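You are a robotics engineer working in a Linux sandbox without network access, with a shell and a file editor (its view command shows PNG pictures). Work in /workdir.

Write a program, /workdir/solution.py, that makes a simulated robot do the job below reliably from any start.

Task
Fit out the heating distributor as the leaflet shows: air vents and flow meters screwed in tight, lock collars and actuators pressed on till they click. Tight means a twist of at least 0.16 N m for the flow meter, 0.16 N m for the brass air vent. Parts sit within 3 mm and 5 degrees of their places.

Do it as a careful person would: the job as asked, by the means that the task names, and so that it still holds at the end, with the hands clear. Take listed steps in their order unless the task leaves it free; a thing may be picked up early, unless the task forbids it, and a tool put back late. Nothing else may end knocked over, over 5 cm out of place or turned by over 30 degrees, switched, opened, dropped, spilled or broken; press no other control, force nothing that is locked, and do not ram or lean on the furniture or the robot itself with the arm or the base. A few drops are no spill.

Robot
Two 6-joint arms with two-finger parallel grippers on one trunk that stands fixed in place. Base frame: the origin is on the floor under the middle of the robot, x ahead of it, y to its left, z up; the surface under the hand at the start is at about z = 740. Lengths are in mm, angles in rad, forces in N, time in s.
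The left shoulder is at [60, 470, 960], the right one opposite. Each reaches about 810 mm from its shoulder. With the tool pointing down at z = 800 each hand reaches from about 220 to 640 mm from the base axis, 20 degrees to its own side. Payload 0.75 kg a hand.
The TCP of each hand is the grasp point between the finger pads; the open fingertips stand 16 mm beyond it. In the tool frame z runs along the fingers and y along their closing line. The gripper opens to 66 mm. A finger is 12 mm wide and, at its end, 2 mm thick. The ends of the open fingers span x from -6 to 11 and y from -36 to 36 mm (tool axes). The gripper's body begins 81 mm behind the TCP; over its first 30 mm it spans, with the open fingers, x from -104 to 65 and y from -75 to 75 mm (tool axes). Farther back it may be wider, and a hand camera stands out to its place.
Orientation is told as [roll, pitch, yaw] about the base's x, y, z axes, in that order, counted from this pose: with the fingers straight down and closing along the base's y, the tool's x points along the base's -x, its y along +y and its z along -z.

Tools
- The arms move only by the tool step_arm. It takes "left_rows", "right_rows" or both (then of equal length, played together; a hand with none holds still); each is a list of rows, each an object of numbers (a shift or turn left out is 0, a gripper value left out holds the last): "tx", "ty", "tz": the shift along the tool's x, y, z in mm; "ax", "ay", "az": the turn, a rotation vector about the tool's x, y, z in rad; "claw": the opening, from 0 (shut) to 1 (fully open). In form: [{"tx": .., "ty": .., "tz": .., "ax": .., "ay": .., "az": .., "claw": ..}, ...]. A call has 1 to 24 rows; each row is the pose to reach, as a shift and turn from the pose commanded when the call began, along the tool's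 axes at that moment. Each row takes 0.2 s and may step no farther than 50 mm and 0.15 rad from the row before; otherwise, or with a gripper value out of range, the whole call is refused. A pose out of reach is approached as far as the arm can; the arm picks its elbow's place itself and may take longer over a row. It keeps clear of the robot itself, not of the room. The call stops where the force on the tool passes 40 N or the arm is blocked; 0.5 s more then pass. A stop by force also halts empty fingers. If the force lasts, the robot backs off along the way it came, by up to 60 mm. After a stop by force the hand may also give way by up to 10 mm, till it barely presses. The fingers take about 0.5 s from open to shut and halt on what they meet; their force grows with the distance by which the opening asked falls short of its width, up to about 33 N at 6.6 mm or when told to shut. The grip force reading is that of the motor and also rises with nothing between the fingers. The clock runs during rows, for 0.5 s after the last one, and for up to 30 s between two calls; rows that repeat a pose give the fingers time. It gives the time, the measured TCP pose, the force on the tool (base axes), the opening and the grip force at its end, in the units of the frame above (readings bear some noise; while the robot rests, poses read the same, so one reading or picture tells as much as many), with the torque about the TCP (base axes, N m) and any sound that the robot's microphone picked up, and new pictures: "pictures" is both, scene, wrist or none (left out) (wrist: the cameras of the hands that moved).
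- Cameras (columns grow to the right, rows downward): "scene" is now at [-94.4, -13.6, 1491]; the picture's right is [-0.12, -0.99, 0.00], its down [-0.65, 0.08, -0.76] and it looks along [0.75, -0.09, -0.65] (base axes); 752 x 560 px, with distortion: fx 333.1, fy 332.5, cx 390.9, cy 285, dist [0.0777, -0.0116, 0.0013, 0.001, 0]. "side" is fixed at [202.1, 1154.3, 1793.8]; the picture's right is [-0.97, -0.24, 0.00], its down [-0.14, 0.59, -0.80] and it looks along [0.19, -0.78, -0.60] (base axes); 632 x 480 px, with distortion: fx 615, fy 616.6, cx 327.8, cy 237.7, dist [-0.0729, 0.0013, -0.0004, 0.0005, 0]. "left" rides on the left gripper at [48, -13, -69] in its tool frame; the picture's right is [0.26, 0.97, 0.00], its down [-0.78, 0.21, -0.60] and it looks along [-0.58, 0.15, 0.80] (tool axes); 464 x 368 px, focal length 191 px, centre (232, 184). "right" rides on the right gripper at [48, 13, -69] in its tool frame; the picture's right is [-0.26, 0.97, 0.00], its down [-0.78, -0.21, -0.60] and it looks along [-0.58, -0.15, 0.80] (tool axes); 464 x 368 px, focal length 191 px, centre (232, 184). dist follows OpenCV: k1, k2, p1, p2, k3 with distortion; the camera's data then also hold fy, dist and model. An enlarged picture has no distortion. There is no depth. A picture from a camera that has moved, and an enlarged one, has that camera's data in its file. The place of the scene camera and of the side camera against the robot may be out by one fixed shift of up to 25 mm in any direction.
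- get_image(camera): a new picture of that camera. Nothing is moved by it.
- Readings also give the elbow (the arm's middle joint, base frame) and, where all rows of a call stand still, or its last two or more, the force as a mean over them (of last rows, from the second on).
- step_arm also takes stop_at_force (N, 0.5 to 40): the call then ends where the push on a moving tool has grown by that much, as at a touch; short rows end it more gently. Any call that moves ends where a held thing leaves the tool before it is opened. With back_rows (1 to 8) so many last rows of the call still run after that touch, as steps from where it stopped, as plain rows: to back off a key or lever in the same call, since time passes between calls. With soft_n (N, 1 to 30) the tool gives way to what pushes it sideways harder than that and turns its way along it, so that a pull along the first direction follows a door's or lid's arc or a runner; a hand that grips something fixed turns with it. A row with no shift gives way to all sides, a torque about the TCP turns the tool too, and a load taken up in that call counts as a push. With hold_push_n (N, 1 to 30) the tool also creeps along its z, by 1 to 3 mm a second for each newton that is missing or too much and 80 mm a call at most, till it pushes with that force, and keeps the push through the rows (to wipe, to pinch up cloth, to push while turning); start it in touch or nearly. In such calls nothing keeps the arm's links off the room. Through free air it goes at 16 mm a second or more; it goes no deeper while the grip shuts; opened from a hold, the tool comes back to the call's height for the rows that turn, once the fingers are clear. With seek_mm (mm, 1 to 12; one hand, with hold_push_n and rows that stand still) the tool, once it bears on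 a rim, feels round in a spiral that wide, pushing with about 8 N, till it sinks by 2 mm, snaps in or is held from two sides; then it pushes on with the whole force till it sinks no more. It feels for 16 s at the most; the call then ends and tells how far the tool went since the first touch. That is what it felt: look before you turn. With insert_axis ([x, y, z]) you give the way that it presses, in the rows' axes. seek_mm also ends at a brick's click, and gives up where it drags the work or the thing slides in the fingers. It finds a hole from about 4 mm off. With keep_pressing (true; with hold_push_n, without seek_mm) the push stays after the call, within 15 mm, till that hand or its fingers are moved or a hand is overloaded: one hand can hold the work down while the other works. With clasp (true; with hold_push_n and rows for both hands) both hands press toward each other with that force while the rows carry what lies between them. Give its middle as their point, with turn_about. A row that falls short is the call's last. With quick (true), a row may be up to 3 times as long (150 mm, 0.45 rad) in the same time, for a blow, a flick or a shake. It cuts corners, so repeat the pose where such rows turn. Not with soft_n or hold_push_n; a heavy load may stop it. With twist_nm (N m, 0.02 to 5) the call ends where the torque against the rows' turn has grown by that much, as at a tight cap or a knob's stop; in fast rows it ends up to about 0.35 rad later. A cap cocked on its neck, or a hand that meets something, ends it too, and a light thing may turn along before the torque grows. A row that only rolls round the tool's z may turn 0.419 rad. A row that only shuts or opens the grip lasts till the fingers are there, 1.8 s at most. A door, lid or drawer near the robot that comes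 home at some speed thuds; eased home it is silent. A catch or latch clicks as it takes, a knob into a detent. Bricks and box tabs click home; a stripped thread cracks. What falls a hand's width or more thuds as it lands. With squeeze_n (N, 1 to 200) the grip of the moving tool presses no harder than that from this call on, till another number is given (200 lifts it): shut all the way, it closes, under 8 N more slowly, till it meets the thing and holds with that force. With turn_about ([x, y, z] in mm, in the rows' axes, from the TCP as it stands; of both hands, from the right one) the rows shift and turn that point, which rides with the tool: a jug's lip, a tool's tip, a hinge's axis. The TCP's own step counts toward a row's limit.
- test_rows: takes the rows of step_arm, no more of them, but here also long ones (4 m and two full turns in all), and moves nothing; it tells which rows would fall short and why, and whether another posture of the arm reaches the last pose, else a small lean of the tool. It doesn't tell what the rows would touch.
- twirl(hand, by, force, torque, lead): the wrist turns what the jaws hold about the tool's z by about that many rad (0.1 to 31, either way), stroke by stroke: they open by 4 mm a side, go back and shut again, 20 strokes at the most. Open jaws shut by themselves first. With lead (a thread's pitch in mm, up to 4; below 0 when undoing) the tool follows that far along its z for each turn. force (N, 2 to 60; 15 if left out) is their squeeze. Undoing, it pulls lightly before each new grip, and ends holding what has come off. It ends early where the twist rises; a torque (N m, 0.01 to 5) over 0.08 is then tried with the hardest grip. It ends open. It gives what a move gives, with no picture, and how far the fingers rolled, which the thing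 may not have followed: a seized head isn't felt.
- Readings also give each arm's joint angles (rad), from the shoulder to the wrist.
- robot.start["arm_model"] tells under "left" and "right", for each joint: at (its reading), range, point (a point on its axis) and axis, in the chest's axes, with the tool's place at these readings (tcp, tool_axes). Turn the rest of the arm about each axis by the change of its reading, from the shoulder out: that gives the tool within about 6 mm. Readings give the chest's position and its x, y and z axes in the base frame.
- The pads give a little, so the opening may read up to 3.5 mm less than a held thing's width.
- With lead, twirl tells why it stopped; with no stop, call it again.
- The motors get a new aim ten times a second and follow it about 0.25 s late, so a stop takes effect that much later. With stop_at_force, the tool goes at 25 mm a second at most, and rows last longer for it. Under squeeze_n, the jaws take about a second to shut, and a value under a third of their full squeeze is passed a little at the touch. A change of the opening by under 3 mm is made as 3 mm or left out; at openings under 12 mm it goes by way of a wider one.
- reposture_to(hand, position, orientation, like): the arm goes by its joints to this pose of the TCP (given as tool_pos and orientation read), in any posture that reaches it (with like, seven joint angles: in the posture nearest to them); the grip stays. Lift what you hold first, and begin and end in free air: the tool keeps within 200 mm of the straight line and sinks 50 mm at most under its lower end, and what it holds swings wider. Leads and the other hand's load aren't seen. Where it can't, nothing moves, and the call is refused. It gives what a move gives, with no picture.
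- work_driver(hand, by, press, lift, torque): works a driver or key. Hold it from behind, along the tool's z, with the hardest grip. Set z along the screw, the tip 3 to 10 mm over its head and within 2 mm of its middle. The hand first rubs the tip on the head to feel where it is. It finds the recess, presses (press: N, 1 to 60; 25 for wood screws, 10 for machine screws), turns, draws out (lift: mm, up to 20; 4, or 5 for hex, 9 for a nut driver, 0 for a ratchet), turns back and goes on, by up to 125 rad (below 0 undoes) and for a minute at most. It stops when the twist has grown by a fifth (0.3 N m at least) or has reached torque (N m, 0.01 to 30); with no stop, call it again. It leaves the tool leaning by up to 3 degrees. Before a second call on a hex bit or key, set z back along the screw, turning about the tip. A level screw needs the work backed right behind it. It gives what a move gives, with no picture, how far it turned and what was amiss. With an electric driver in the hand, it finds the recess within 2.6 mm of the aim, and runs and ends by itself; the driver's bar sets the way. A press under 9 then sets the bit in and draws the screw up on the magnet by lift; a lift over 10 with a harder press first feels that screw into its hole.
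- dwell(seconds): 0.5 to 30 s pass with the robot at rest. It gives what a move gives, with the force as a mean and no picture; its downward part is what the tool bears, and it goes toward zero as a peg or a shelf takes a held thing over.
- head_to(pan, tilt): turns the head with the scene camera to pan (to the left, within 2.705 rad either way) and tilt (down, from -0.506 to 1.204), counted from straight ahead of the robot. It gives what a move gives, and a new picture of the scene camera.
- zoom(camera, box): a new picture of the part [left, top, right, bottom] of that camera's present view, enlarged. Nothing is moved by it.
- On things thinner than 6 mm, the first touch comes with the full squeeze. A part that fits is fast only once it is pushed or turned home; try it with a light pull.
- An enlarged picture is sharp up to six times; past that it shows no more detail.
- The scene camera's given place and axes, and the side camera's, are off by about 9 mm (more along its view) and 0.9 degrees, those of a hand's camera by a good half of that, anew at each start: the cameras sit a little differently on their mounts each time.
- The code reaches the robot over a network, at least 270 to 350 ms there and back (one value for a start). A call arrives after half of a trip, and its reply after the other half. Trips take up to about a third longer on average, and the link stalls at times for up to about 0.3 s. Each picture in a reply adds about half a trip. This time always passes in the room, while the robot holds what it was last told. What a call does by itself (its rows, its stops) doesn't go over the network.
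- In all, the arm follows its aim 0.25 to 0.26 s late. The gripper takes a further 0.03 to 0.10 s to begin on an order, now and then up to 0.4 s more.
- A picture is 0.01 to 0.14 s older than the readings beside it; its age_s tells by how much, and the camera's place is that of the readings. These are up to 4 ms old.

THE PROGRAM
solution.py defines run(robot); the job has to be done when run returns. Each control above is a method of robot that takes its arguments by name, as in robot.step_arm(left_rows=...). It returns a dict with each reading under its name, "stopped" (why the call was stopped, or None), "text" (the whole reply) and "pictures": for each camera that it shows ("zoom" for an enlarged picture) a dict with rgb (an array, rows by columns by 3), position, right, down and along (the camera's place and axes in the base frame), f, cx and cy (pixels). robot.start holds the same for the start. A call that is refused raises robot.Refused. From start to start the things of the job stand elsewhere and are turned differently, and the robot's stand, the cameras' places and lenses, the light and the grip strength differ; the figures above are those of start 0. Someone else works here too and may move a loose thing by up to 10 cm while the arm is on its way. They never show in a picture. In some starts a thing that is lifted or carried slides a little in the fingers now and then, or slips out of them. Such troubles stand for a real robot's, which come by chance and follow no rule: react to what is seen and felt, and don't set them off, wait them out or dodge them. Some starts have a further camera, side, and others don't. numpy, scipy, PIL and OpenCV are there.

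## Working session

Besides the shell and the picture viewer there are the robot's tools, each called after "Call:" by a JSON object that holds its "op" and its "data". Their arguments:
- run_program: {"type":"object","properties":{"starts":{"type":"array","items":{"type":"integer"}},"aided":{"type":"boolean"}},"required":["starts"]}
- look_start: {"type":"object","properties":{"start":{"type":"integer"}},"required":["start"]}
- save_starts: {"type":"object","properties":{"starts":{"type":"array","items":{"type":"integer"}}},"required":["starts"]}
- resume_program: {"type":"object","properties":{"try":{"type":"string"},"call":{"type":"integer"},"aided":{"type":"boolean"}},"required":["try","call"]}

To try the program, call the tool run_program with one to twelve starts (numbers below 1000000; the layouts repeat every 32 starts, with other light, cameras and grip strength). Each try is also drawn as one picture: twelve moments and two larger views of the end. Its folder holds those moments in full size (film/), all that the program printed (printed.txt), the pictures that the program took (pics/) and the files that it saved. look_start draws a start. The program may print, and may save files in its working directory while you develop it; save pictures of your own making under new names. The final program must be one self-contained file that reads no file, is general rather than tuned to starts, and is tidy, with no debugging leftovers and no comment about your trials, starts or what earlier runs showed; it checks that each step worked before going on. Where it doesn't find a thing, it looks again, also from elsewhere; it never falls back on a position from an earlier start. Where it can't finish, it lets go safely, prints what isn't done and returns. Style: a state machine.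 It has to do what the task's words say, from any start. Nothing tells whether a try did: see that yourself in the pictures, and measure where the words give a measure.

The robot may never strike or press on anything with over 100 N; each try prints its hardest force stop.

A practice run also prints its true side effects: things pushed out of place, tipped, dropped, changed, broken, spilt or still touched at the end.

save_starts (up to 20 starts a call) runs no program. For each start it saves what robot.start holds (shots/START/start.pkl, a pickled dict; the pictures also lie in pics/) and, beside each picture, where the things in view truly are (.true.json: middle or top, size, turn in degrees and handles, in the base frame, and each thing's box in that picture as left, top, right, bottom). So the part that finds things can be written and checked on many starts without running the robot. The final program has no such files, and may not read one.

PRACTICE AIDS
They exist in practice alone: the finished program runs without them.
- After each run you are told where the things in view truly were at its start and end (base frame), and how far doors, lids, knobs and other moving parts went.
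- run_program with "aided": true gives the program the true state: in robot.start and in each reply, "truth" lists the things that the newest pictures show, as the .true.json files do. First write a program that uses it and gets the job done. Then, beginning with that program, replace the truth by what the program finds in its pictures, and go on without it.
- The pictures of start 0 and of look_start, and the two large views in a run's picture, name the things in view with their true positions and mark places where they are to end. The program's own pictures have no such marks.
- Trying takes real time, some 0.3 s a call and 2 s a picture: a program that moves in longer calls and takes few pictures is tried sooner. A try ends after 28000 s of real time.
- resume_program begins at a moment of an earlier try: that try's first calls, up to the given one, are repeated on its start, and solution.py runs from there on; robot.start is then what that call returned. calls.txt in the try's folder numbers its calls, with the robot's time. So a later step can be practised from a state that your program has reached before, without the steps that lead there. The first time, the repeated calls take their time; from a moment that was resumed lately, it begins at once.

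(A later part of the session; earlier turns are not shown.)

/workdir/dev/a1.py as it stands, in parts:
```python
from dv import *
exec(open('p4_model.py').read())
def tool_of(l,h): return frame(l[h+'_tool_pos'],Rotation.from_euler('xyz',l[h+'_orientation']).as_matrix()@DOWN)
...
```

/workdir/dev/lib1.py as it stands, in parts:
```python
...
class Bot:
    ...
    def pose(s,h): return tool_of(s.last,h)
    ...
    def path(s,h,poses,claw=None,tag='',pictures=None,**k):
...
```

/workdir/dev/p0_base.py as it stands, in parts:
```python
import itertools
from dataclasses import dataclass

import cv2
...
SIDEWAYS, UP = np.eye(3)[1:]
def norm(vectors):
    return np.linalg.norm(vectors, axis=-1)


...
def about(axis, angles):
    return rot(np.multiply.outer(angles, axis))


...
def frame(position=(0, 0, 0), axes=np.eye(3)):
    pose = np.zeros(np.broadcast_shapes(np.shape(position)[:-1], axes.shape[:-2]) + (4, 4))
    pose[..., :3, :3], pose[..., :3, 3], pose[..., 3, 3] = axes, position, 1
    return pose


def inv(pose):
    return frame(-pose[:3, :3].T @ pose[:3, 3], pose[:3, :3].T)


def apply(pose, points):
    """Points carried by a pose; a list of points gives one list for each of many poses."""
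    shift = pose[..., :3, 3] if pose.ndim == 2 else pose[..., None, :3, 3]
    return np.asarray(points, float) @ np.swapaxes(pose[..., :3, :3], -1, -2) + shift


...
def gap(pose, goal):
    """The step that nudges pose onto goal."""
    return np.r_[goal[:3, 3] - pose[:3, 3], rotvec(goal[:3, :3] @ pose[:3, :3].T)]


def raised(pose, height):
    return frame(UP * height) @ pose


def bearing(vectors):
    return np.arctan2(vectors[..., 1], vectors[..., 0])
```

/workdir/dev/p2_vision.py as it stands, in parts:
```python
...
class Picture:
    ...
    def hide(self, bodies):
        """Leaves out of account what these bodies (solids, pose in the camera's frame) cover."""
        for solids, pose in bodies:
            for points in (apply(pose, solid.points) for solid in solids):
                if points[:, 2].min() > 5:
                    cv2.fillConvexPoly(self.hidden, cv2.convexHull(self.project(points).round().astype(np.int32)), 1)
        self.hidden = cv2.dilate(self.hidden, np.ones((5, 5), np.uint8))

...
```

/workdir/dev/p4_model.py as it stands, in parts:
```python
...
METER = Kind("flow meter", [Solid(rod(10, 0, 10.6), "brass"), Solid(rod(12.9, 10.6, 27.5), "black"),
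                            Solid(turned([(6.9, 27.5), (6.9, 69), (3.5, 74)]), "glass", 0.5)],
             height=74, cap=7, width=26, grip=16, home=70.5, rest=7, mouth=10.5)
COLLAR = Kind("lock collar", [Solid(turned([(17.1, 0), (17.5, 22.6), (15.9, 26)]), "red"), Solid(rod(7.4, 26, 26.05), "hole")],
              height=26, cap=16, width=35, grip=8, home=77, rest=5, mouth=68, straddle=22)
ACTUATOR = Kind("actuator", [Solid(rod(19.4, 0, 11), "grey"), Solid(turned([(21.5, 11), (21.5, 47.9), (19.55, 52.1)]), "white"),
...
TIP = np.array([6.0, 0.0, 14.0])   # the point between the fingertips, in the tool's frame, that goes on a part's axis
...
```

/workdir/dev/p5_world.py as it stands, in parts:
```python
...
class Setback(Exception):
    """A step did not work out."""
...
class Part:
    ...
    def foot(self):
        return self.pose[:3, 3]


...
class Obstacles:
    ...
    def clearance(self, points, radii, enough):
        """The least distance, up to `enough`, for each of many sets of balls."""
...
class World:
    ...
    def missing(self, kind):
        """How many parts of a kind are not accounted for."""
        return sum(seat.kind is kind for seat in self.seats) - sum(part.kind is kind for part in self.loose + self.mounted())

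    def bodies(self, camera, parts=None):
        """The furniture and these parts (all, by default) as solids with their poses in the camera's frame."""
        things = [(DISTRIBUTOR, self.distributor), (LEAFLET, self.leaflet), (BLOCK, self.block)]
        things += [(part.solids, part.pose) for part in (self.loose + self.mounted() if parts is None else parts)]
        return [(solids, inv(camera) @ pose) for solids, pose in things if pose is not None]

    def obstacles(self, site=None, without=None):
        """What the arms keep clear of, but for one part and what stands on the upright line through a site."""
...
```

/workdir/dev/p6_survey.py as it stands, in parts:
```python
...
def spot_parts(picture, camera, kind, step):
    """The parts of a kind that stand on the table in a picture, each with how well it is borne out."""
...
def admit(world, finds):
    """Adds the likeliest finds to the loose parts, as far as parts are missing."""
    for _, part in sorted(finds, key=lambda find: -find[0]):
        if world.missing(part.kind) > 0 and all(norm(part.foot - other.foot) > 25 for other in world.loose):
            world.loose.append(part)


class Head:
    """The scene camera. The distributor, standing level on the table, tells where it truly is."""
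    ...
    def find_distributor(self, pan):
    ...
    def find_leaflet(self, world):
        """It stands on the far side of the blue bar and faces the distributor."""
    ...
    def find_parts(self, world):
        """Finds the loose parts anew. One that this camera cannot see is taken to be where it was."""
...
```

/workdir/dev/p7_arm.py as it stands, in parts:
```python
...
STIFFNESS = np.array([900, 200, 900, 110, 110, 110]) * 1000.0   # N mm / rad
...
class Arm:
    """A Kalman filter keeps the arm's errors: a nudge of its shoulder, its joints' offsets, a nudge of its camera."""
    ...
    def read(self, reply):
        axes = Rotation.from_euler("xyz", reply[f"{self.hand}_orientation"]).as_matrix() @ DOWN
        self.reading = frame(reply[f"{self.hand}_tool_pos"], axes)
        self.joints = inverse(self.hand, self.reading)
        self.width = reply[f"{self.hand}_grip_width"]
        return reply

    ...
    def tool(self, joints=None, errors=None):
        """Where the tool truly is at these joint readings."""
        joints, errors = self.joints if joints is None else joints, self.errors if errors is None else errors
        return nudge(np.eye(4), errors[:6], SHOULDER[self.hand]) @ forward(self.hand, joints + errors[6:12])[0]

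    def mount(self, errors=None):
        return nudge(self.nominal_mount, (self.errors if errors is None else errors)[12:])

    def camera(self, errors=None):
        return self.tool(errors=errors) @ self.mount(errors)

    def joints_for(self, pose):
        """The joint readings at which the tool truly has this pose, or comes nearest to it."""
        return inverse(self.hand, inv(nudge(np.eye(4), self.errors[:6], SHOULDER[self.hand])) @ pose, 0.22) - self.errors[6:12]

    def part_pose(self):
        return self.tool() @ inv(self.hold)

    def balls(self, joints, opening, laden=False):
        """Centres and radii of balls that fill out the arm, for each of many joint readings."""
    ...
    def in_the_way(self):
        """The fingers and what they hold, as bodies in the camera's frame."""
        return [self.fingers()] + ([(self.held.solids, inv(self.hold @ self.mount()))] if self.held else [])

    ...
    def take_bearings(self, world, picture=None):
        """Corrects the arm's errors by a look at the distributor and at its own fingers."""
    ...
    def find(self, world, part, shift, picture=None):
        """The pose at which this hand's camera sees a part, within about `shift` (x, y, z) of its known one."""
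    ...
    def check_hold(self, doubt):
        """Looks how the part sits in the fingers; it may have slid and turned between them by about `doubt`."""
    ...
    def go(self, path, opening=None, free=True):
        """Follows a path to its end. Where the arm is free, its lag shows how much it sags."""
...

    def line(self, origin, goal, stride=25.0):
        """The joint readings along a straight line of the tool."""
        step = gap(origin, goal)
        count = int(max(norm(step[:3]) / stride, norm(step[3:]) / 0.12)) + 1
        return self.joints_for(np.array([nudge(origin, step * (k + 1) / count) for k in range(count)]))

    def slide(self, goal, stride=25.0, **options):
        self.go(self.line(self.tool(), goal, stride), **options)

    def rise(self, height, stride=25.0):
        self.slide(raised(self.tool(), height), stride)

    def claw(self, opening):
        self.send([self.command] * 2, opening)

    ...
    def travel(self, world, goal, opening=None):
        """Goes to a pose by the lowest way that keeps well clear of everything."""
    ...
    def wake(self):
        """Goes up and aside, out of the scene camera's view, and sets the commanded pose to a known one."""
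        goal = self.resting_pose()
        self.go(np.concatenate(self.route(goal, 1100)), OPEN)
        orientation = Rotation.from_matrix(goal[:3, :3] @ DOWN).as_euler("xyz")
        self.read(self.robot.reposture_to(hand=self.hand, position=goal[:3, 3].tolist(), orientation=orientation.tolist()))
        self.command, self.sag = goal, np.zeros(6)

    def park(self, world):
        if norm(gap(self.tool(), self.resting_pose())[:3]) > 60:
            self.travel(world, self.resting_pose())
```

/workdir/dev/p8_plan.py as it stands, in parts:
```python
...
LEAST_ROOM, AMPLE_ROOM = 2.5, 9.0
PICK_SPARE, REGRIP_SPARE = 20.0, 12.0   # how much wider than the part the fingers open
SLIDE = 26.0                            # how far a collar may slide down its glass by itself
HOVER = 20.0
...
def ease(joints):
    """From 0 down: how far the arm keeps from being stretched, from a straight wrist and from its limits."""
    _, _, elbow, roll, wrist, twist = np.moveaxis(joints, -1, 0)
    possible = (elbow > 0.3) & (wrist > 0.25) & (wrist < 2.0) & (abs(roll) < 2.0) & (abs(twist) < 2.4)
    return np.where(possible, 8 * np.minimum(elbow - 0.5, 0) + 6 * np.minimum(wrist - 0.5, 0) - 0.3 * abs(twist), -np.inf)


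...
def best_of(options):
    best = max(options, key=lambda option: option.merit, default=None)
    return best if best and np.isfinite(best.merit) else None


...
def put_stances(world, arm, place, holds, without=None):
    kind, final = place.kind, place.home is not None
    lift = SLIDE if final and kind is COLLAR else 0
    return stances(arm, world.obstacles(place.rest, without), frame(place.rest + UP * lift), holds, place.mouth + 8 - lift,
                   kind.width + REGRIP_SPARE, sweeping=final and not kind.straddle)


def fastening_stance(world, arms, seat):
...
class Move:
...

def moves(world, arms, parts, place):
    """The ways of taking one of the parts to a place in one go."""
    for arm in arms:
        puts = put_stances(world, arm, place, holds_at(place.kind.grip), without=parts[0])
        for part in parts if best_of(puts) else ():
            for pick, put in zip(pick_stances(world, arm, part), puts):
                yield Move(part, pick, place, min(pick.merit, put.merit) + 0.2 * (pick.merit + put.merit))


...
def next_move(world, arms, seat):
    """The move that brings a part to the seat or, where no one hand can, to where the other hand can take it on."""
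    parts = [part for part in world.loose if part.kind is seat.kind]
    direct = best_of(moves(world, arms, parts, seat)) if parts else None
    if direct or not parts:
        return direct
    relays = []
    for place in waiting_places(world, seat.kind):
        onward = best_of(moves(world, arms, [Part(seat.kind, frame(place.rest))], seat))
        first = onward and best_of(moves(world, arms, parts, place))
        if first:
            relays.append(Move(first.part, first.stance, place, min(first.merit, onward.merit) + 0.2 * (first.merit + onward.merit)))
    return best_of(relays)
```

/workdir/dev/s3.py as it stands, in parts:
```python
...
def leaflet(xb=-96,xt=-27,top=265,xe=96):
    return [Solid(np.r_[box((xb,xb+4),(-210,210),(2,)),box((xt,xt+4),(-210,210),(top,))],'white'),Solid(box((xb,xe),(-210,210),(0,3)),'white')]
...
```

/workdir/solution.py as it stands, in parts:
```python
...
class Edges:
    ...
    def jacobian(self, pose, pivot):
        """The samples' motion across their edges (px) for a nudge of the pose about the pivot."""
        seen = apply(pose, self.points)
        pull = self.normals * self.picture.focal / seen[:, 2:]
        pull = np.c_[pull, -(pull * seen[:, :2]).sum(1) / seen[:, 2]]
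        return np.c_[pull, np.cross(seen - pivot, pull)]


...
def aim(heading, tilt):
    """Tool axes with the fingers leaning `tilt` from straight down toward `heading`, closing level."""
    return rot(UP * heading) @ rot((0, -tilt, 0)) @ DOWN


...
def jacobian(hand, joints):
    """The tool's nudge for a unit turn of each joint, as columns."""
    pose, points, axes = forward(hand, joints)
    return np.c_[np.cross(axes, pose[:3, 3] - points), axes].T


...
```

```bash
cd /workdir/dev; export OMP_NUM_THREADS=1 OPENBLAS_NUM_THREADS=1
python3 - <<'E'
s=open('p0_base.py').read()
s=s.replace("from dataclasses import dataclass\n","from dataclasses import dataclass, replace\nfrom enum import Enum, auto\n")
open('p0_base.py','w').write(s)
s=open('p4_model.py').read()
s=s.replace("width=35, grip=8,","width=35, grip=11,")
open('p4_model.py','w').write(s)
s=open('p7_arm.py').read()
s=s.replace('''    def line(self, origin''','''    def yielding(self, force):
        """By how much the joints have to be led for the fingertips to push down with this force."""
        return jacobian(self.hand, self.joints)[2] * -force / STIFFNESS

    def line(self, origin''')
open('p7_arm.py','w').write(s)
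s=open('p8_plan.py').read()
s=s.replace('''    direct = best_of(moves(world, arms, parts, seat)) if parts else None
    if direct or not parts:
        return direct
    relays = []
''','''    direct = best_of(moves(world, arms, parts, seat)) if parts else None
    if not parts or direct and direct.merit > 6:
        return direct
    options = [direct] if direct else []
''')
s=s.replace('''            relays.append(Move(first.part, first.stance, place, min(first.merit, onward.merit) + 0.2 * (first.merit + onward.merit)))
    return best_of(relays)''','''            options.append(replace(first, merit=jointly(first.merit, onward.merit) / 1.4 - 3))
    return best_of(options)''')
s=s.replace("yield Move(part, pick, place, min(pick.merit, put.merit) + 0.2 * (pick.merit + put.merit))","yield Move(part, pick, place, jointly(pick.merit, put.merit))")
s=s.replace('''def moves(world''','''def jointly(first, second):
    """The merit of two steps, which is mostly that of the worse one."""
    return 0.85 * min(first, second) + 0.15 * max(first, second)


def moves(world''')
s=s.replace("jointly(first.merit, onward.merit) / 1.4 - 3","jointly(first.merit, onward.merit) - 2.5").replace("direct.merit > 6","direct.merit > 4")
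open('p8_plan.py','w').write(s)
E
cat > p9_job.py <<'E'

# ---------------------------------------------------------------------------
# The job
# ---------------------------------------------------------------------------

MOST_SETBACKS = 6
SNUG, TIGHT = 0.2, 0.3                    # N m at which a stroke ends
PRESS_FORCES = (12, 19, 25, 30, 34, 38)   # N


class State(Enum):
    START = auto()
    CALIBRATE = auto()
    SURVEY = auto()
    LOOK_AROUND = auto()
    CHOOSE = auto()
    PICK = auto()
    PUT = auto()
    SCREW = auto()
    PRESS = auto()
    RECOVER = auto()
    FINISH = auto()
    END = auto()


class Job:
    """Each state is the method of that name; it returns the next state, or raises a Setback."""

    def __init__(self, robot):
        self.robot, self.head = robot, Head(robot)
        self.arms, self.world = [], None
        self.arm = self.seat = self.move = self.stance = None
        self.looked_around = False

    def run(self):
        state = State.START
        while state is not State.END:
            try:
                state = getattr(self, state.name.lower())()
            except Setback as setback:
                print(f"{state.name}: {setback}")
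                state = self.after_setback(state)

    def after_setback(self, state):
        if state is State.FINISH:
            return State.END
        if self.seat is None or self.seat.setbacks > MOST_SETBACKS + 3:
            return State.FINISH
        self.seat.setbacks += 1
        return State.RECOVER

    # --- looking ---

    def start(self):
        for hand in SIDE:
            self.arms.append(Arm(self.robot, hand))
            self.arms[-1].wake()
        for pan in (0, 0.3, -0.3):
            self.world = self.head.find_distributor(pan)
            if self.world:
                self.head.find_leaflet(self.world)
                return State.CALIBRATE
        raise Setback("the distributor is not to be seen")

    def calibrate(self):
        """Each hand looks at the distributor from several sides."""
        for arm in self.arms:
            side, seen = SIDE[arm.hand], 0
            for x, y, z, heading, tilt in ((-70, 70, 215, -0.8, 0.4), (-90, 50, 200, -0.2, 0.5), (-30, 80, 205, -1.4, 0.6),
                                           (-70, 70, 180, -0.8, 0.4), (-90, 90, 260, -0.8, 0.2), (-60, 60, 200, -0.5, 0.6)):
                if seen < 3:
                    arm.travel(self.world, frame(self.world.distributor[:3, 3] + (x, side * y, z), aim(side * heading, tilt)))
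                    seen += arm.take_bearings(self.world)
            arm.park(self.world)
            if seen < 2:
                raise Setback(f"the {arm.hand} hand does not see the distributor")
        return State.SURVEY

    def survey(self):
        for arm in self.arms:
            arm.park(self.world)
        self.head.find_parts(self.world)
        return State.CHOOSE

    def look_around(self):
        """The hands' cameras search the table for a part that the scene camera does not show."""
        kind = self.seat.kind
        for arm in self.arms:
            side = SIDE[arm.hand]
            for x, y, heading in ((400, 400, -0.2), (420, 230, -0.6), (560, 330, -0.6), (560, 130, -0.6)):
                if self.world.missing(kind) > 0:
                    arm.travel(self.world, frame((x, side * y, 960), aim(side * heading, 0.1)))
                    picture = arm.picture()
                    picture.hide(self.world.bodies(arm.camera()) + arm.in_the_way())
                    admit(self.world, spot_parts(picture, arm.camera(), kind, 4))
            arm.park(self.world)
        self.looked_around = True
        return State.CHOOSE

    # --- deciding ---

    def ready(self, seat):
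        """Whether the seat can be worked on: a collar needs its flow meter under it."""
        under = [other for other in self.world.seats if other.kind is METER and norm((other.home - seat.home)[:2]) < 1]
        return not seat.done and seat.setbacks < MOST_SETBACKS and (seat.kind is not COLLAR or under[0].done)

    def choose(self):
        self.seat = next(filter(self.ready, self.world.seats), None)
        if self.seat is None:
            return State.FINISH
        if self.seat.part:
            return self.fastening()
        self.move = next_move(self.world, self.arms, self.seat)
        if self.move is None and not self.looked_around:
            return State.LOOK_AROUND
        self.looked_around = False
        if self.move is None:
            self.seat.setbacks += MOST_SETBACKS // 2
            return State.SURVEY
        self.arm = self.move.stance.arm
        return State.PICK

    def fastening(self):
        self.stance = fastening_stance(self.world, self.arms, self.seat)
        if self.stance is None:
            raise Setback(f"no hand can get at the {self.seat.kind.name}")
        self.arm = self.stance.arm
        for arm in self.arms:
            if arm is not self.arm:
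                arm.park(self.world)
        return State.PRESS if self.seat.kind.straddle else State.SCREW

    # --- fetching ---

    def pick(self):
        arm, world, part, stance = self.arm, self.world, self.move.part, self.move.stance
        kind, opening = part.kind, part.kind.width + PICK_SPARE
        above = kind.height - kind.grip + 12
        views = raised(stance.tool(part.pose), np.arange(above + 10, above + 130, 15)[:, None]) @ frame((0, 0, -25))
        room = world.obstacles().clearance(*arm.balls(arm.joints_for(views), opening), 18)
        arm.travel(world, views[room.argmax()], opening)
        for doubt, heights in ((7, (above, 20)), (2, (6, 0))):
            seen = arm.find(world, part, (doubt, doubt, 1.5))
            if seen is None or norm((seen[:3, 3] - part.foot)[:2]) > 3 * doubt:
                world.loose.remove(part)
                raise Setback(f"the {kind.name} is not where it was seen")
            part.pose = frame(seen[:3, 3])
            for height in heights:
                arm.slide(raised(stance.tool(part.pose), height))
        arm.claw(0)
        world.loose.remove(part)
        arm.held, arm.hold = replace(part, sunk=False), inv(part.pose @ frame(axes=about(UP, stance.heading))) @ arm.tool()
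        arm.rise(20, stride=7)
        arm.rise(45)
        arm.check_hold(2)
        return State.PUT

    def put(self):
        arm, world, place = self.arm, self.world, self.move.place
        kind = place.kind
        stance = best_of(put_stances(world, arm, place, arm.hold[None]))
        if stance is None:
            raise Setback(f"there is no room for the {kind.name} as it sits in the fingers")

        def at(height, turn=stance.sweep):
            return replace(stance, hold=arm.hold).tool(frame(place.rest + UP * height), turn)

        arm.travel(world, at(place.mouth + HOVER))
        arm.take_bearings(world)
        arm.check_hold(2)
        arm.slide(at(place.mouth + 10))
        arm.slide(at(place.mouth + 5))
        arm.take_bearings(world)
        arm.check_hold(1)
        clicks, depth = arm.clicks, self.release_height(place, at)
        for height in (*np.arange(place.mouth + 2, depth, -4 if place.mouth < 20 else -8), depth, depth - 2):
            arm.slide(at(height))
        if not self.has_entered(place, depth):
            arm.go(arm.joints_for(frame(about(UP, np.linspace(0, 4 * np.pi, 17)) @ (3, 0, 0)) @ at(depth - 2)), free=False)
            if not self.has_entered(place, depth):
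                raise Setback(f"the {kind.name} does not go in")
        if stance.sweep:
            self.stroke([at(-1, turn) for turn in self.turns(stance)], SNUG, push=4)
        part = replace(arm.held, pose=frame(place.rest), sunk=place.mouth > 0 and not kind.straddle)
        self.let_go(kind.width + REGRIP_SPARE, max(depth, place.mouth if kind is COLLAR else kind.height - kind.grip) - depth + 15)
        if place is not self.seat:
            world.loose.append(part)
            return State.SURVEY
        place.part = part
        return self.fastened() if kind.straddle and arm.clicks > clicks else self.fastening()

    def release_height(self, place, at):
        """A collar is lowered as far as the fingers have room between the glasses, and slides down the rest."""
        if place.kind is not COLLAR or place.home is None:
            return 0.0
        heights = np.linspace(0, SLIDE, 9)
        joints = self.arm.joints_for(np.array([at(height - 2) for height in heights]))
        room = self.world.obstacles(place.rest).clearance(*self.arm.balls(joints, COLLAR.width + REGRIP_SPARE), AMPLE_ROOM)
        return min(heights[(room > 5) & np.isfinite(ease(joints))], default=SLIDE)

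    def has_entered(self, place, depth):
        self.arm.take_bearings(self.world)
        self.arm.check_hold(1.5)
        miss = self.arm.part_pose()[:3, 3] - place.rest
        return miss[2] < depth + max(2, place.mouth / 4) and norm(miss[:2]) < 3.5

    def let_go(self, opening, rise):
        self.arm.held = None
        self.arm.go([self.arm.joints] * 3, opening)
        self.arm.rise(rise, stride=12)

    # --- fastening ---

    @staticmethod
    def turns(stance):
        """The turns of a clockwise stroke."""
        return np.linspace(stance.sweep, -stance.sweep, int(stance.sweep / 0.055) + 3)[1:]

    def stroke(self, poses, torque, push=0):
        """Turns what the fingers grip through these poses. Tells how far it went and whether the torque ended it."""
        arm, before = self.arm, self.arm.tool()
        stopped = arm.follow(arm.joints_for(np.array(poses)) + arm.yielding(push), twist_nm=torque)
        if stopped and "torque" not in stopped:
            raise Setback(f"the {arm.hand} arm was stopped: {stopped}")
        return -gap(before, arm.tool())[5], bool(stopped)

    def height_over_home(self, seat):
        picture = self.arm.picture()
        self.arm.take_bearings(self.world, picture)
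        seat.part.pose = frame((seat.home + seat.rest) / 2)
        seen = self.arm.find(self.world, seat.part, (0.7, 0.7, 3), picture)
        if seen is None:
            raise Setback(f"the {seat.kind.name} is not to be seen on its seat")
        return seen[2, 3] - seat.home[2]

    def screw(self):
        """Turns the part down stroke by stroke, till a stroke ends at once at the full torque."""
        arm, seat, stance = self.arm, self.seat, self.stance
        kind, site = seat.kind, frame(seat.home)
        opening, first = kind.width + REGRIP_SPARE, stance.tool(site, stance.sweep)
        above = kind.rest + kind.height - kind.grip + 12
        arm.travel(self.world, raised(first, above), opening)
        arm.take_bearings(self.world)
        arm.slide(raised(first, 18))
        self.height_over_home(seat)
        arm.slide(raised(first, 5))
        total, torque = 0.0, SNUG
        while total < 7 * 2 * np.pi and seat.setbacks < MOST_SETBACKS:
            arm.slide(first)
            arm.claw(0)
            if abs(arm.width + 1.5 - kind.width) > 4:
                raise Setback(f"the {kind.name} is not between the fingers")
            angle, resisted = self.stroke([stance.tool(site, turn) for turn in self.turns(stance)], torque, push=4 * (total < np.pi))
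            total += max(angle, 0.3)
            arm.go([arm.joints] * 2, opening)
            if resisted and torque == TIGHT and angle < 0.7 or total > 5.5 * 2 * np.pi:
                if self.height_over_home(seat) < kind.rest / 2:
                    arm.rise(above, stride=12)
                    return self.fastened()
                seat.setbacks += resisted
            torque = TIGHT if resisted else torque
            back = np.linspace(stance.sweep - angle, stance.sweep, int(abs(angle) / 0.135) + 2)[1:]
            arm.go(arm.joints_for(np.array([raised(stance.tool(site, turn), 2) for turn in back])))
        raise Setback(f"the {kind.name} does not screw down")

    def press(self):
        """Pushes the part down with the fingertips, harder and harder, till it clicks."""
        arm, seat, stance = self.arm, self.seat, self.stance
        kind = seat.kind
        touch = stance.tool(frame(seat.rest))
        above = max(kind.mouth - kind.height + 10, 25)
        arm.travel(self.world, raised(touch, above), kind.straddle)
        arm.take_bearings(self.world)
        arm.slide(raised(touch, 14))
        self.height_over_home(seat)
        for height in (6, 1):
            arm.slide(raised(touch, height))
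        clicks, joints = arm.clicks, arm.joints_for(raised(touch, -kind.rest))
        for force in PRESS_FORCES:
            if arm.follow([joints + arm.yielding(force)] * 2) or arm.clicks > clicks:
                break
        arm.follow(arm.joints + np.outer((0.5, 0), arm.yielding(10)))
        arm.rise(above, stride=12)
        if arm.clicks == clicks:
            raise Setback(f"the {kind.name} has not clicked")
        return self.fastened()

    def fastened(self):
        self.seat.done, self.seat.part.pose = True, frame(self.seat.home)
        return State.SURVEY

    # --- when something is amiss, and at the end ---

    def recover(self):
        arm = self.arm
        if arm.held and abs(arm.width + 1.5 - arm.held.kind.width) < 4:
            arm.rise(40, stride=12)
            arm.check_hold(3)
            return State.PUT
        self.let_go(max(arm.width, self.seat.kind.width + REGRIP_SPARE), 60)
        return State.SURVEY

    def finish(self):
        seats = self.world.seats if self.world else []
        left = [seat.kind.name for seat in seats if not seat.done] if seats else ["all of it"]
        print("Not done: " + ", ".join(left) if left else "All parts are fitted.")
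        for arm in self.arms if self.world else ():
            arm.park(self.world)
        return State.END


def run(robot):
    Job(robot).run()
E
cat > lib3.py <<'E'

# ======== development harness ========
import pickle, time, sys, traceback
np.set_printoptions(precision=1, suppress=True, linewidth=200)
LOG=[]; TAG=['']; OUT=[]; JOB=[None]
def out(*a): OUT.append(f"[{len(LOG)-1}] "+' '.join(str(x) for x in a))
class Spy:
    def __init__(s,robot):
        s._r=robot; s.start=robot.start; s.Refused=robot.Refused; s._rec('start',robot.start,{})
    def _rec(s,name,r,k):
        rec={a:b for a,b in r.items() if a not in('pictures','text','arm_model')}
        rec['pictures']={c:dict(p,rgb=cv2.imencode('.jpg',p['rgb'],[1,92])[1]) for c,p in r.get('pictures',{}).items()}
        rec.update(name=name,args=k,tag=TAG[0])
        a=JOB[0] and JOB[0].arm
        if a is not None and name!='step_arm': rec['cam']=a.camera(); rec['hold']=a.hold if a.held else None; rec['mount']=a.mount(); rec['width']=a.width
        LOG.append(rec)
        if r.get('stopped') or r.get('heard'): out('   >>',(r.get('stopped') or '')[:110],r.get('heard') or '')
    def __getattr__(s,name):
        def f(**k):
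            r=getattr(s._r,name)(**k); s._rec(name,r,k); return r
        return f
def toworld():
    w=JOB[0].world; flip=abs(bearing(w.distributor[:3,0]))>1.5
    return w.distributor@inv(frame((550,10,740),about(UP,np.pi)) if flip else frame((550,-10,740)))
def tru(kind,near):
    key=kind.name.split()[-1]; T=toworld()
    for r in LOG[::-1][:3]:
        c=[t for t in r.get('truth') or [] if key in t['name']]
        c=[(apply(T,[*t['centre'][:2],t['foot_top_z'][0]]),t) for t in c]
        c=[x for x in c if norm((x[0]-near)[:2])<25]
        if c: return f"TRUE d{c[0][0]-near} tilt {c[0][1]['tilt']} yaw {c[0][1]['yaw']}"
    return ''
def wrap(cls,name,after):
    f=getattr(cls,name)
    def g(self,*a,**k):
        r=f(self,*a,**k); after(self,r,*a,**k); return r
    setattr(cls,name,g)
LAST=[None]
def keep(fn):
    def g(*a,**k):
        r=fn(*a,**k); LAST[0]=r; return r
    return g
fit=keep(fit); search=keep(search)
def ds(s): return '%s t%.2f h%.0f±%.0f m%.1f'%(s.arm.hand[0],np.arccos(-s.hold[2,2]),np.degrees(s.heading),np.degrees(s.sweep),s.merit) if s else 'NONE'
def lastF(a):
    r=[r for r in LOG[::-1][:8] if r['name']=='step_arm'][0]; return f"F{np.array(r[a.hand+'_ft_force'])} Tz {r[a.hand+'_torque'][2]}"
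wrap(Arm,'find',lambda a,r,w,p,*x,**k: out('  find %.2f n%d'%(LAST[0].score,LAST[0].count),None if r is None else r[:3,3]-p.foot,tru(p.kind,p.foot)))
def _hold(a,r,d):
    P=a.part_pose(); h=inv(a.hold)
    out('  hold %.2f'%LAST[0].score,'w',a.width,'tip',apply(a.hold,TIP),'tilt',np.degrees(P[:2,2]),tru(a.held.kind,P[:3,3]))
wrap(Arm,'check_hold',_hold)
_learn=Arm.learn
def learn(a,p,solids,*x):
    T=a.tool(); r=_learn(a,p,solids,*x)
    if len(solids)>10: out('  bearings',r,'%.2f n%d'%(LAST[0].score,LAST[0].count),(a.tool()-T)[:3,3])
    return r
Arm.learn=learn
wrap(Job,'has_entered',lambda j,r,p,d: out('  entered',r,j.arm.part_pose()[:3,3]-p.rest,'depth',d,lastF(j.arm)))
wrap(Job,'stroke',lambda j,r,poses,t,**k: out('  stroke %.0f'%np.degrees(r[0]),r[1],t,'w',j.arm.width,lastF(j.arm),gap(poses[-1],j.arm.tool())[:3]))
wrap(Job,'height_over_home',lambda j,r,s: out('  height %.1f'%r,tru(s.kind,s.home)))
wrap(Job,'choose',lambda j,r: r is State.PICK and out('  move',j.move.part.kind.name,j.move.part.foot,ds(j.move.stance),'->',j.move.place.rest,'%.1f'%j.move.merit))
wrap(Job,'fastening',lambda j,r: out('  fasten',ds(j.stance)))
wrap(Job,'survey',lambda j,r: out('  loose',' '.join(p.kind.name.split()[-1][:3]+str(p.foot[:2].round().astype(int)) for p in j.world.loose),'block',j.world.block is not None))
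wrap(Job,'start',lambda j,r: out('  dist',j.world.distributor[:2,3],'leaflet',None if j.world.leaflet is None else j.world.leaflet[:2,3]))
wrap(Arm,'claw',lambda a,r,o: TAG[0]=='pick' and out('  closed',a.width,lastF(a)))
_follow=Arm.follow
def follow(a,path,*x,**k):
    r=_follow(a,path,*x,**k)
    if TAG[0]=='press' and len(path)==2: out('  push',lastF(a),a.tool()[:3,3]-JOB[0].seat.home)
    return r
Arm.follow=follow
def staged(name):
    f=getattr(Job,name)
    def g(self):
        TAG[0]=name; t=[r['time'] for r in LOG if 'time' in r][-1]
        out(name.upper(),'t=%.0f'%t,'cpu=%.0f'%time.process_time())
        if name in('choose','put','screw','press','pick'):
            r=self.robot; hr=self.head.robot; self.robot=self.head.robot=None
            for a in self.arms: a.robot=None
            views=[self.head.view]+[a.view for a in self.arms]
            for v in views: v.rgb=v.smooth=None
            try: LOG[-1].setdefault('jobs',{})[name]=snapshot(self)
            finally:
                self.robot=self.head.robot=r
                for a in self.arms: a.robot=r
        try: return f(self)
        except Setback as e: out('  SETBACK',e); raise
    setattr(Job,name,g)
def snapshot(j):
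    w=j.world; P=lambda p: p and (p.kind.name,p.pose.copy(),p.sunk)
    return dict(dist=w.distributor,leaflet=w.leaflet,block=w.block,loose=[P(p) for p in w.loose],seats=[(P(s.part),s.done) for s in w.seats],camera=j.head.camera,
        arms=[{k:(v.copy() if hasattr(v,'copy') else v) for k,v in vars(a).items() if k not in('robot','view','held')} for a in j.arms])
for st in State:
    if st is not State.END: staged(st.name.lower())
def run(robot):
    JOB[0]=Job(Spy(robot))
    try: JOB[0].run()
    except Exception: out(traceback.format_exc()); raise
    finally:
        pickle.dump(LOG,open('log.pkl','wb')); open('trace.txt','w').write('\n'.join(OUT)+'\n')
E
python3 - <<'E'
s=open('p0_base.py').read()
open('p0_base.py','w').write(s)
E
cat > dev.sh <<'E'
#!/bin/bash
cd /workdir/dev; cat p[0-9]_*.py lib3.py "$@" > ../solution.py
E
chmod +x dev.sh; ls p*.py; ./dev.sh; python3 -c "import sys; sys.path.insert(0,'/workdir'); import solution"
```

```text
p0_base.py
p1_solid.py
p2_vision.py
p3_kin.py
p4_model.py
p5_world.py
p6_survey.py
p7_arm.py
p8_plan.py
p9_job.py
prof.py
```

Call:
{"op": "run_program", "data": {"starts": [0], "aided": true}}

```text
start 0: the program ran to its end; ended at 2135 s after 1084 calls; force stops 4, the hardest at 40 N; side effects: none; picture: runs/015_start0/film.png
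truly, at the start (base frame, mm): brass air vent middle [624.0, 274.0, 787.0], turned -83.0 degrees; brass air vent middle [632.0, 204.0, 787.0], turned -83.0 degrees; flow meter middle [553.0, 291.0, 788.0], turned -83.0 degrees; flow meter middle [560.0, 231.0, 788.0], turned -83.0 degrees; flow meter middle [567.0, 171.0, 788.0], turned -83.0 degrees; red lock collar middle [491.0, -183.0, 753.0], turned -96.0 degrees; red lock collar middle [489.0, -335.0, 753.0], turned -123.0 degrees; red lock collar middle [386.0, -388.0, 753.0], turned -74.0 degrees; white valve actuator middle [551.0, -188.0, 767.0], turned -98.0 degrees; white valve actuator middle [545.0, -253.0, 767.0], turned -82.0 degrees; white valve actuator middle [583.0, -370.0, 767.0], turned -69.0 degrees
truly, at the end (base frame, mm): brass air vent middle [600.0, -132.0, 847.0], turned -90.0 degrees; brass air vent middle [500.0, -132.0, 847.0], turned -33.0 degrees; flow meter middle [500.0, 45.0, 848.0], turned -110.0 degrees; flow meter middle [500.0, -65.0, 848.0], turned -120.0 degrees; flow meter middle [500.0, -10.0, 848.0], turned -44.0 degrees; red lock collar middle [500.0, 45.0, 830.0], turned -97.0 degrees; red lock collar middle [500.0, -65.0, 830.0], turned -131.0 degrees; red lock collar middle [500.0, -10.0, 830.0], turned -83.0 degrees; white valve actuator middle [600.0, -10.0, 838.0], turned -118.0 degrees; white valve actuator middle [676.0, -170.0, 761.0], turned 112.0 degrees; white valve actuator middle [600.0, 45.0, 838.0], turned 5.0 degrees
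PUT: the right arm was stopped: stopped in row 1 (right hand): the force on the tool passed its limit at 40 N (the readings are from after the stop); the commanded pose is now the measured one
PUT: the right arm was stopped: stopped in row 1 (right hand): the force on the tool passed its limit at 40 N (the readings are from after the stop); the commanded pose is now the measured one
PUT: the right arm was stopped: stopped in row 1 (right hand): the force on the tool passed its limit at 40 N (the readings are from after the stop); the commanded pose is now the measured one
PUT: the right arm was stopped: stopped in row 1 (right hand): the force on the tool passed its limit at 40 N (the readings are from after the stop); the commanded pose is now the measured one
PRESS: the actuator is not to be seen on its seat
PRESS: the actuator is not to be seen on its seat
PRESS: the actuator is not to be seen on its seat
PRESS: the actuator is not to be seen on its seat
PRESS: the actuator is not to be seen on its seat
PRESS: the actuator is not to be seen on its seat
Not done: actuator
```

```bash
cd /workdir/runs/015_start0; awk '/stroke/{n++; if(n>2 && $4=="False") next} !/stroke/{n=0} {print}' trace.txt | cut -c1-170 | sed -n '1,125p'
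```

```text
[0] START t=0 cpu=3
[13]   dist [551.2   2.8] leaflet [819.2 -76.6]
[13] CALIBRATE t=18 cpu=20
[16]   bearings True 0.47 n675 [-0.9 16.4  2.4]
[18]   bearings True 0.49 n844 [-0.   0.2  0.4]
[20]   bearings True 0.46 n592 [-0.9 -1.3  0.3]
[24]   bearings True 0.37 n798 [ 2.4 13.8 -3.2]
[26]   bearings True 0.38 n904 [ 0.3 -0.8  0.1]
[28]   bearings True 0.35 n684 [-0.4  1.   0.2]
[29] SURVEY t=84 cpu=27
[31]   loose met[568 184] met[553 303] met[560 244] ven[632 217] ven[624 287] col[ 492 -322] col[ 390 -375] col[ 493 -171] act[ 547 -240] act[ 552 -175] act[ 586 -356] bl
[31] CHOOSE t=84 cpu=39
[31]   move air vent [623.5 286.7 751. ] l t0.50 h-5±0 m8.9 -> [500.7  57.4 811. ] 6.0
[31] PICK t=84 cpu=43
[33]   find 0.30 n78 [-2.  -0.   1.4] TRUE d[-0.6  0.7  0. ] tilt 0 yaw -83.0
[36]   find 0.44 n97 [-0.7 -0.8  1. ] TRUE d[ 1.4  0.7 -1.4] tilt 0 yaw -83.0
[39]   closed 31.3 F[ 0.2 -0.7  4.2] Tz 0.02
[42]   hold 0.44 w 31.3 tip [ 0.1  0.2 36.8] tilt [ 0.2 -0.5] TRUE d[ 1.9  0.9 -2. ] tilt 1 yaw -84.0
[42] PUT t=117 cpu=44
[44]   bearings True 0.44 n657 [ 0.6  0.5 -1. ]
[45]   hold 0.32 w 31.3 tip [ 0.2  0.2 36.7] tilt [-0.4  0.2] TRUE d[ 0.3  0.6 -2.2] tilt 0 yaw -119.0
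[48]   bearings True 0.45 n667 [-0.3  0.  -0.7]
[49]   hold 0.38 w 31.3 tip [ 0.1  0.2 36.8] tilt [ 0.5 -0.1] TRUE d[ 0.5  0.2 -2.3] tilt 1 yaw -119.0
[55]   bearings True 0.43 n650 [ 0.3 -0.3  0.9]
[56]   hold 0.35 w 31.3 tip [ 0.1  0.2 36.9] tilt [0.1 0.3] TRUE d[ 1.2  0.1 -1. ] tilt 0 yaw -119.0
[56]   entered True [ 0.8 -1.   1. ] depth 0.0 F[-0.2 -0.7  3.8] Tz 0.04
[58] SURVEY t=136 cpu=46
[62]   loose ven[501  57] met[568 184] met[553 303] met[560 243] ven[632 217] col[ 492 -322] col[ 390 -375] col[ 493 -171] act[ 547 -240] act[ 553 -175] act[ 586 -356] bl
[62] CHOOSE t=143 cpu=50
[62]   move air vent [500.7  57.4 811. ] r t0.60 h50±0 m8.8 -> [ 602.1 -118.5  816. ] 8.5
[62] PICK t=143 cpu=50
[65]   find 0.32 n89 [ 0.2 -1.3  1.2] TRUE d[ 1. -1.  0.] tilt 0 yaw -119.0
[68]   find 0.35 n112 [0.1 0.5 0.2] TRUE d[ 0.8  0.3 -1.2] tilt 0 yaw -119.0
[71]   closed 31.7 F[-5.4 -5.4  4.4] Tz 0.01
[74]   hold 0.29 w 31.7 tip [ 0.7  0.  38.7] tilt [-0.2 -0.5] TRUE d[ 1.  -0.2 -0.2] tilt 0 yaw -120.0
[74] PUT t=166 cpu=51
[76]   bearings True 0.39 n552 [-0.4 -0.1 -1.4]
[77]   hold 0.32 w 31.7 tip [ 0.7  0.1 38.8] tilt [-0.3  0.5] TRUE d[ 0.4  0.9 -1.8] tilt 1 yaw -89.0
[80]   bearings True 0.38 n563 [0.3 0.2 1.1]
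[81]   hold 0.29 w 31.7 tip [ 0.8  0.  38.7] tilt [-0.1 -0. ] TRUE d[ 0.6  0.5 -0.1] tilt 0 yaw -89.0
[86]   bearings True 0.36 n609 [-0.   0.1  0.3]
[87]   hold 0.27 w 31.7 tip [ 0.9 -0.  38.8] tilt [ 0.1 -0.3] TRUE d[ 0.2  0.1 -1.3] tilt 0 yaw -89.0
[87]   entered True [-0.2 -0.4  1.3] depth 0.0 F[-3.1 -2.2  5.4] Tz 0.11
[88]   stroke 100 False 0.2 w 31.7 F[-14.3 -13.1   6.7] Tz 0.14 [-0.1  0.4  2.4]
[90]   fasten r t0.60 h35±50 m8.4
[90] SCREW t=188 cpu=53
[92]   bearings True 0.36 n489 [ 0.2 -0.6 -0.4]
[94]   bearings True 0.38 n513 [-0.   0.2 -0.9]
[94]   find 0.34 n110 [-0.1 -0.3  3.6] TRUE d[ 0.  -0.3  2.5] tilt 0 yaw 170.0
[94]   height 6.1 TRUE d[ 0.  -0.3  5. ] tilt 0 yaw 170.0
[98]   stroke 101 False 0.2 w 31.7 F[-12.  -10.5   1.9] Tz 0.15 [ 0.3  0.  -2.6]
[103]   stroke 101 False 0.2 w 31.7 F[-13.2 -11.7   5.7] Tz 0.12 [-0.9  0.5 -2.2]
[168]    >> stopped in row 6 (right hand): the torque grew by the amount asked; the commanded pose is now the measured one 
[168]   stroke 27 True 0.2 w 31.7 F[-5.  -1.9 -5.4] Tz -0.3 [ 1.3 -2.3 -1.2]
[173]    >> stopped in row 3 (right hand): the torque grew by the amount asked; the commanded pose is now the measured one 
[173]   stroke 8 True 0.3 w 31.7 F[-13.6  -4.1  -5.2] Tz -0.38 [ 2.1 -2.4  3.1]
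[175]   bearings True 0.35 n624 [0.1 0.2 0.9]
[175]   find 0.40 n125 [-0.1 -0.2 -1.8] TRUE d[ 0.  -0.3 -2.5] tilt 0 yaw -90.0
[175]   height 0.7 TRUE d[ 0.  -0.3  0. ] tilt 0 yaw -90.0
[176] SURVEY t=396 cpu=54
[180]   loose met[568 184] met[553 303] met[560 243] ven[632 217] col[ 390 -375] col[ 492 -322] col[ 493 -171] act[ 547 -240] act[ 552 -175] act[ 586 -356] block True
[180] CHOOSE t=403 cpu=58
[180]   move air vent [632.1 217.2 751. ] l t0.90 h-85±0 m7.7 -> [ 502.1 -119.3  816. ] 5.0
[180] PICK t=403 cpu=59
[183]   find 0.52 n93 [-0.4  0.9  0.6] TRUE d[-0.6  0.2  0. ] tilt 0 yaw -83.0
[186]   find 0.43 n108 [0.2 0.1 1.3] TRUE d[-0.2 -0.6 -0.6] tilt 0 yaw -83.0
[189]   closed 31.7 F[-13.8   1.9   3.2] Tz 0.13
[192]   hold 0.37 w 31.7 tip [-0.4  0.2 38.2] tilt [ 0.6 -0.5] TRUE d[-0.4 -1.1 -0.3] tilt 1 yaw -83.0
[192] PUT t=427 cpu=60
[195]   bearings True 0.37 n565 [-0.5  1.1  0. ]
[196]   hold 0.37 w 31.7 tip [-0.1  0.2 38.1] tilt [-0.5  1.3] TRUE d[ 1.2  0.6 -2.3] tilt 1 yaw -33.0
[199]   bearings True 0.36 n589 [ 0.8 -0.3  1.2]
[200]   hold 0.31 w 31.7 tip [-0.1  0.2 38.2] tilt [ 0.2 -0.3] TRUE d[ 1.  -0.8 -1.6] tilt 1 yaw -33.0
[205]   bearings True 0.34 n564 [-0.3  0.1 -0.3]
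[206]   hold 0.30 w 31.7 tip [ 0.2  0.2 38.2] tilt [-0.3  0.1] TRUE d[ 0.2 -0.4 -1.6] tilt 0 yaw -31.0
[206]   entered True [-0.2  0.1  1.6] depth 0.0 F[-11.7  21.2   6.2] Tz -0.11
[207]   stroke 40 False 0.2 w 31.7 F[-14.8  16.5  11. ] Tz 0.1 [0.3 0.5 1.9]
[211]   fasten r t0.50 h40±50 m8.6
[211] SCREW t=462 cpu=62
[213]   bearings True 0.33 n736 [ 0.1  0.6 -0.3]
[215]   bearings True 0.31 n717 [ 0.4 -0.1 -0.8]
[215]   find 0.33 n116 [-0.1 -0.9  4.2] TRUE d[ 0.  -0.3  2.5] tilt 0 yaw -67.0
[215]   height 6.7 TRUE d[ 0.  -0.3  5. ] tilt 0 yaw -67.0
[219]   stroke 99 False 0.2 w 31.7 F[-4.9 -7.   4.4] Tz 0.17 [-0.3  0.1 -1.2]
[224]   stroke 100 False 0.2 w 31.7 F[-8.1 -7.6  7.1] Tz 0.12 [0.7 0.1 1.9]
[284]    >> stopped in row 17 (right hand): the torque grew by the amount asked; the commanded pose is now the measured on 
[284]   stroke 98 True 0.2 w 31.7 F[1.9 4.8 5.6] Tz -0.41 [0.6 0.3 0.7]
[289]    >> stopped in row 3 (right hand): the torque grew by the amount asked; the commanded pose is now the measured one 
[289]   stroke 9 True 0.3 w 31.7 F[-7.7 -4.1 -3. ] Tz -0.36 [ 1.4 -1.9  0.1]
[291]   bearings True 0.30 n638 [0.1 0.4 0.9]
[291]   find 0.30 n116 [ 0.1 -0.2 -2.2] TRUE d[ 0.  -0.3 -2.5] tilt 0 yaw -33.0
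[291]   height 0.3 TRUE d[ 0.  -0.3  0. ] tilt 0 yaw -33.0
[292] SURVEY t=660 cpu=64
[295]   loose met[553 303] met[568 184] met[560 243] col[ 492 -322] col[ 390 -375] col[ 493 -171] act[ 548 -240] act[ 552 -175] act[ 586 -356] block True
[295] CHOOSE t=666 cpu=67
[295]   move flow meter [560.2 243.4 751. ] l t0.70 h10±0 m6.6 -> [501.6 -52.6 817.5] 6.7
[295] PICK t=666 cpu=69
[297]   find 0.53 n76 [ 1.1  0.7 -0.5] TRUE d[-0.9  0.4  0. ] tilt 0 yaw -83.0
[300]   find 0.60 n95 [-0.4 -0.7  1.5] TRUE d[-1.9 -0.3  0.5] tilt 0 yaw -83.0
[303]   closed 24.5 F[-8.4  7.2  4.3] Tz -0.09
[306]   hold 0.41 w 24.5 tip [-1.  -0.2 16.8] tilt [-4.6 -1.9] TRUE d[-3.9 -0.3 -0. ] tilt 0 yaw -84.0
[306] PUT t=688 cpu=70
[308]   bearings True 0.41 n860 [-0.3  0.  -0.6]
[309]   hold 0.33 w 24.5 tip [-0.9 -0.  16.9] tilt [ 0.7 -0. ] TRUE d[ 0.4 -0.4 -1. ] tilt 5 yaw -119.0
[312]   bearings True 0.43 n811 [-0.1 -0.1  0.1]
[313]   hold 0.30 w 24.5 tip [-0.6  0.  16.7] tilt [ 0.6 -0.5] TRUE d[ 0.8 -0.3  0. ] tilt 5 yaw -119.0
[318]   bearings True 0.39 n793 [ 0.3 -0.1  0.3]
[319]   hold 0.36 w 24.5 tip [-0.1 -0.  16.4] tilt [-0.3  0.1] TRUE d[-0.2 -0.1  0. ] tilt 0 yaw -119.0
[319]   entered True [0.2 0.1 0.5] depth 0.0 F[-7.  12.9 -1. ] Tz -0.12
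[320]   stroke 51 False 0.2 w 24.5 F[-7.7  7.5  5.3] Tz 0.1 [0.6 0.3 1.4]
[322]   fasten l t0.70 h-50±35 m7.2
[322] SCREW t=711 cpu=72
[324]   bearings True 0.41 n761 [ 0.1  0.3 -1.4]
[326]   bearings True 0.42 n858 [-0.1  0.2 -1.1]
[326]   find 0.46 n93 [0.1 0.1 4.1] TRUE d[0. 0. 4.] tilt 0 yaw -171.0
[326]   height 7.6 TRUE d[0.  0.  7.5] tilt 0 yaw -171.0
[330]   stroke 70 False 0.2 w 24.5 F[-6.1  3.1 -1.3] Tz 0.11 [ 0.5  1.4 -4.2]
[335]   stroke 71 False 0.2 w 24.5 F[-15.6  15.1   5.5] Tz 0.07 [ 0.7  1.5 -3.9]
[425]    >> stopped in row 5 (left hand): the torque grew by the amount asked; the commanded pose is now the measured one 
[425]   stroke 22 True 0.2 w 24.5 F[-6.5 10.2 -4.6] Tz -0.36 [-3.3 -0.3 -3. ]
[430]   stroke 70 False 0.3 w 24.5 F[-16.7  14.5   1.2] Tz 0.3 [0.6 1.3 2.4]
[435]    >> stopped in row 3 (left hand): the torque grew by the amount asked; the commanded pose is now the measured one 
[435]   stroke 10 True 0.3 w 24.5 F[-8.5 15.2 -3.8] Tz -0.24 [-2.6 -1.9 -1.1]
[437]   bearings True 0.38 n770 [ 0.2 -0.6  2.1]
[437]   find 0.46 n97 [ 0.   0.2 -3.9] TRUE d[ 0.  0. -3.] tilt 0 yaw -120.0
```

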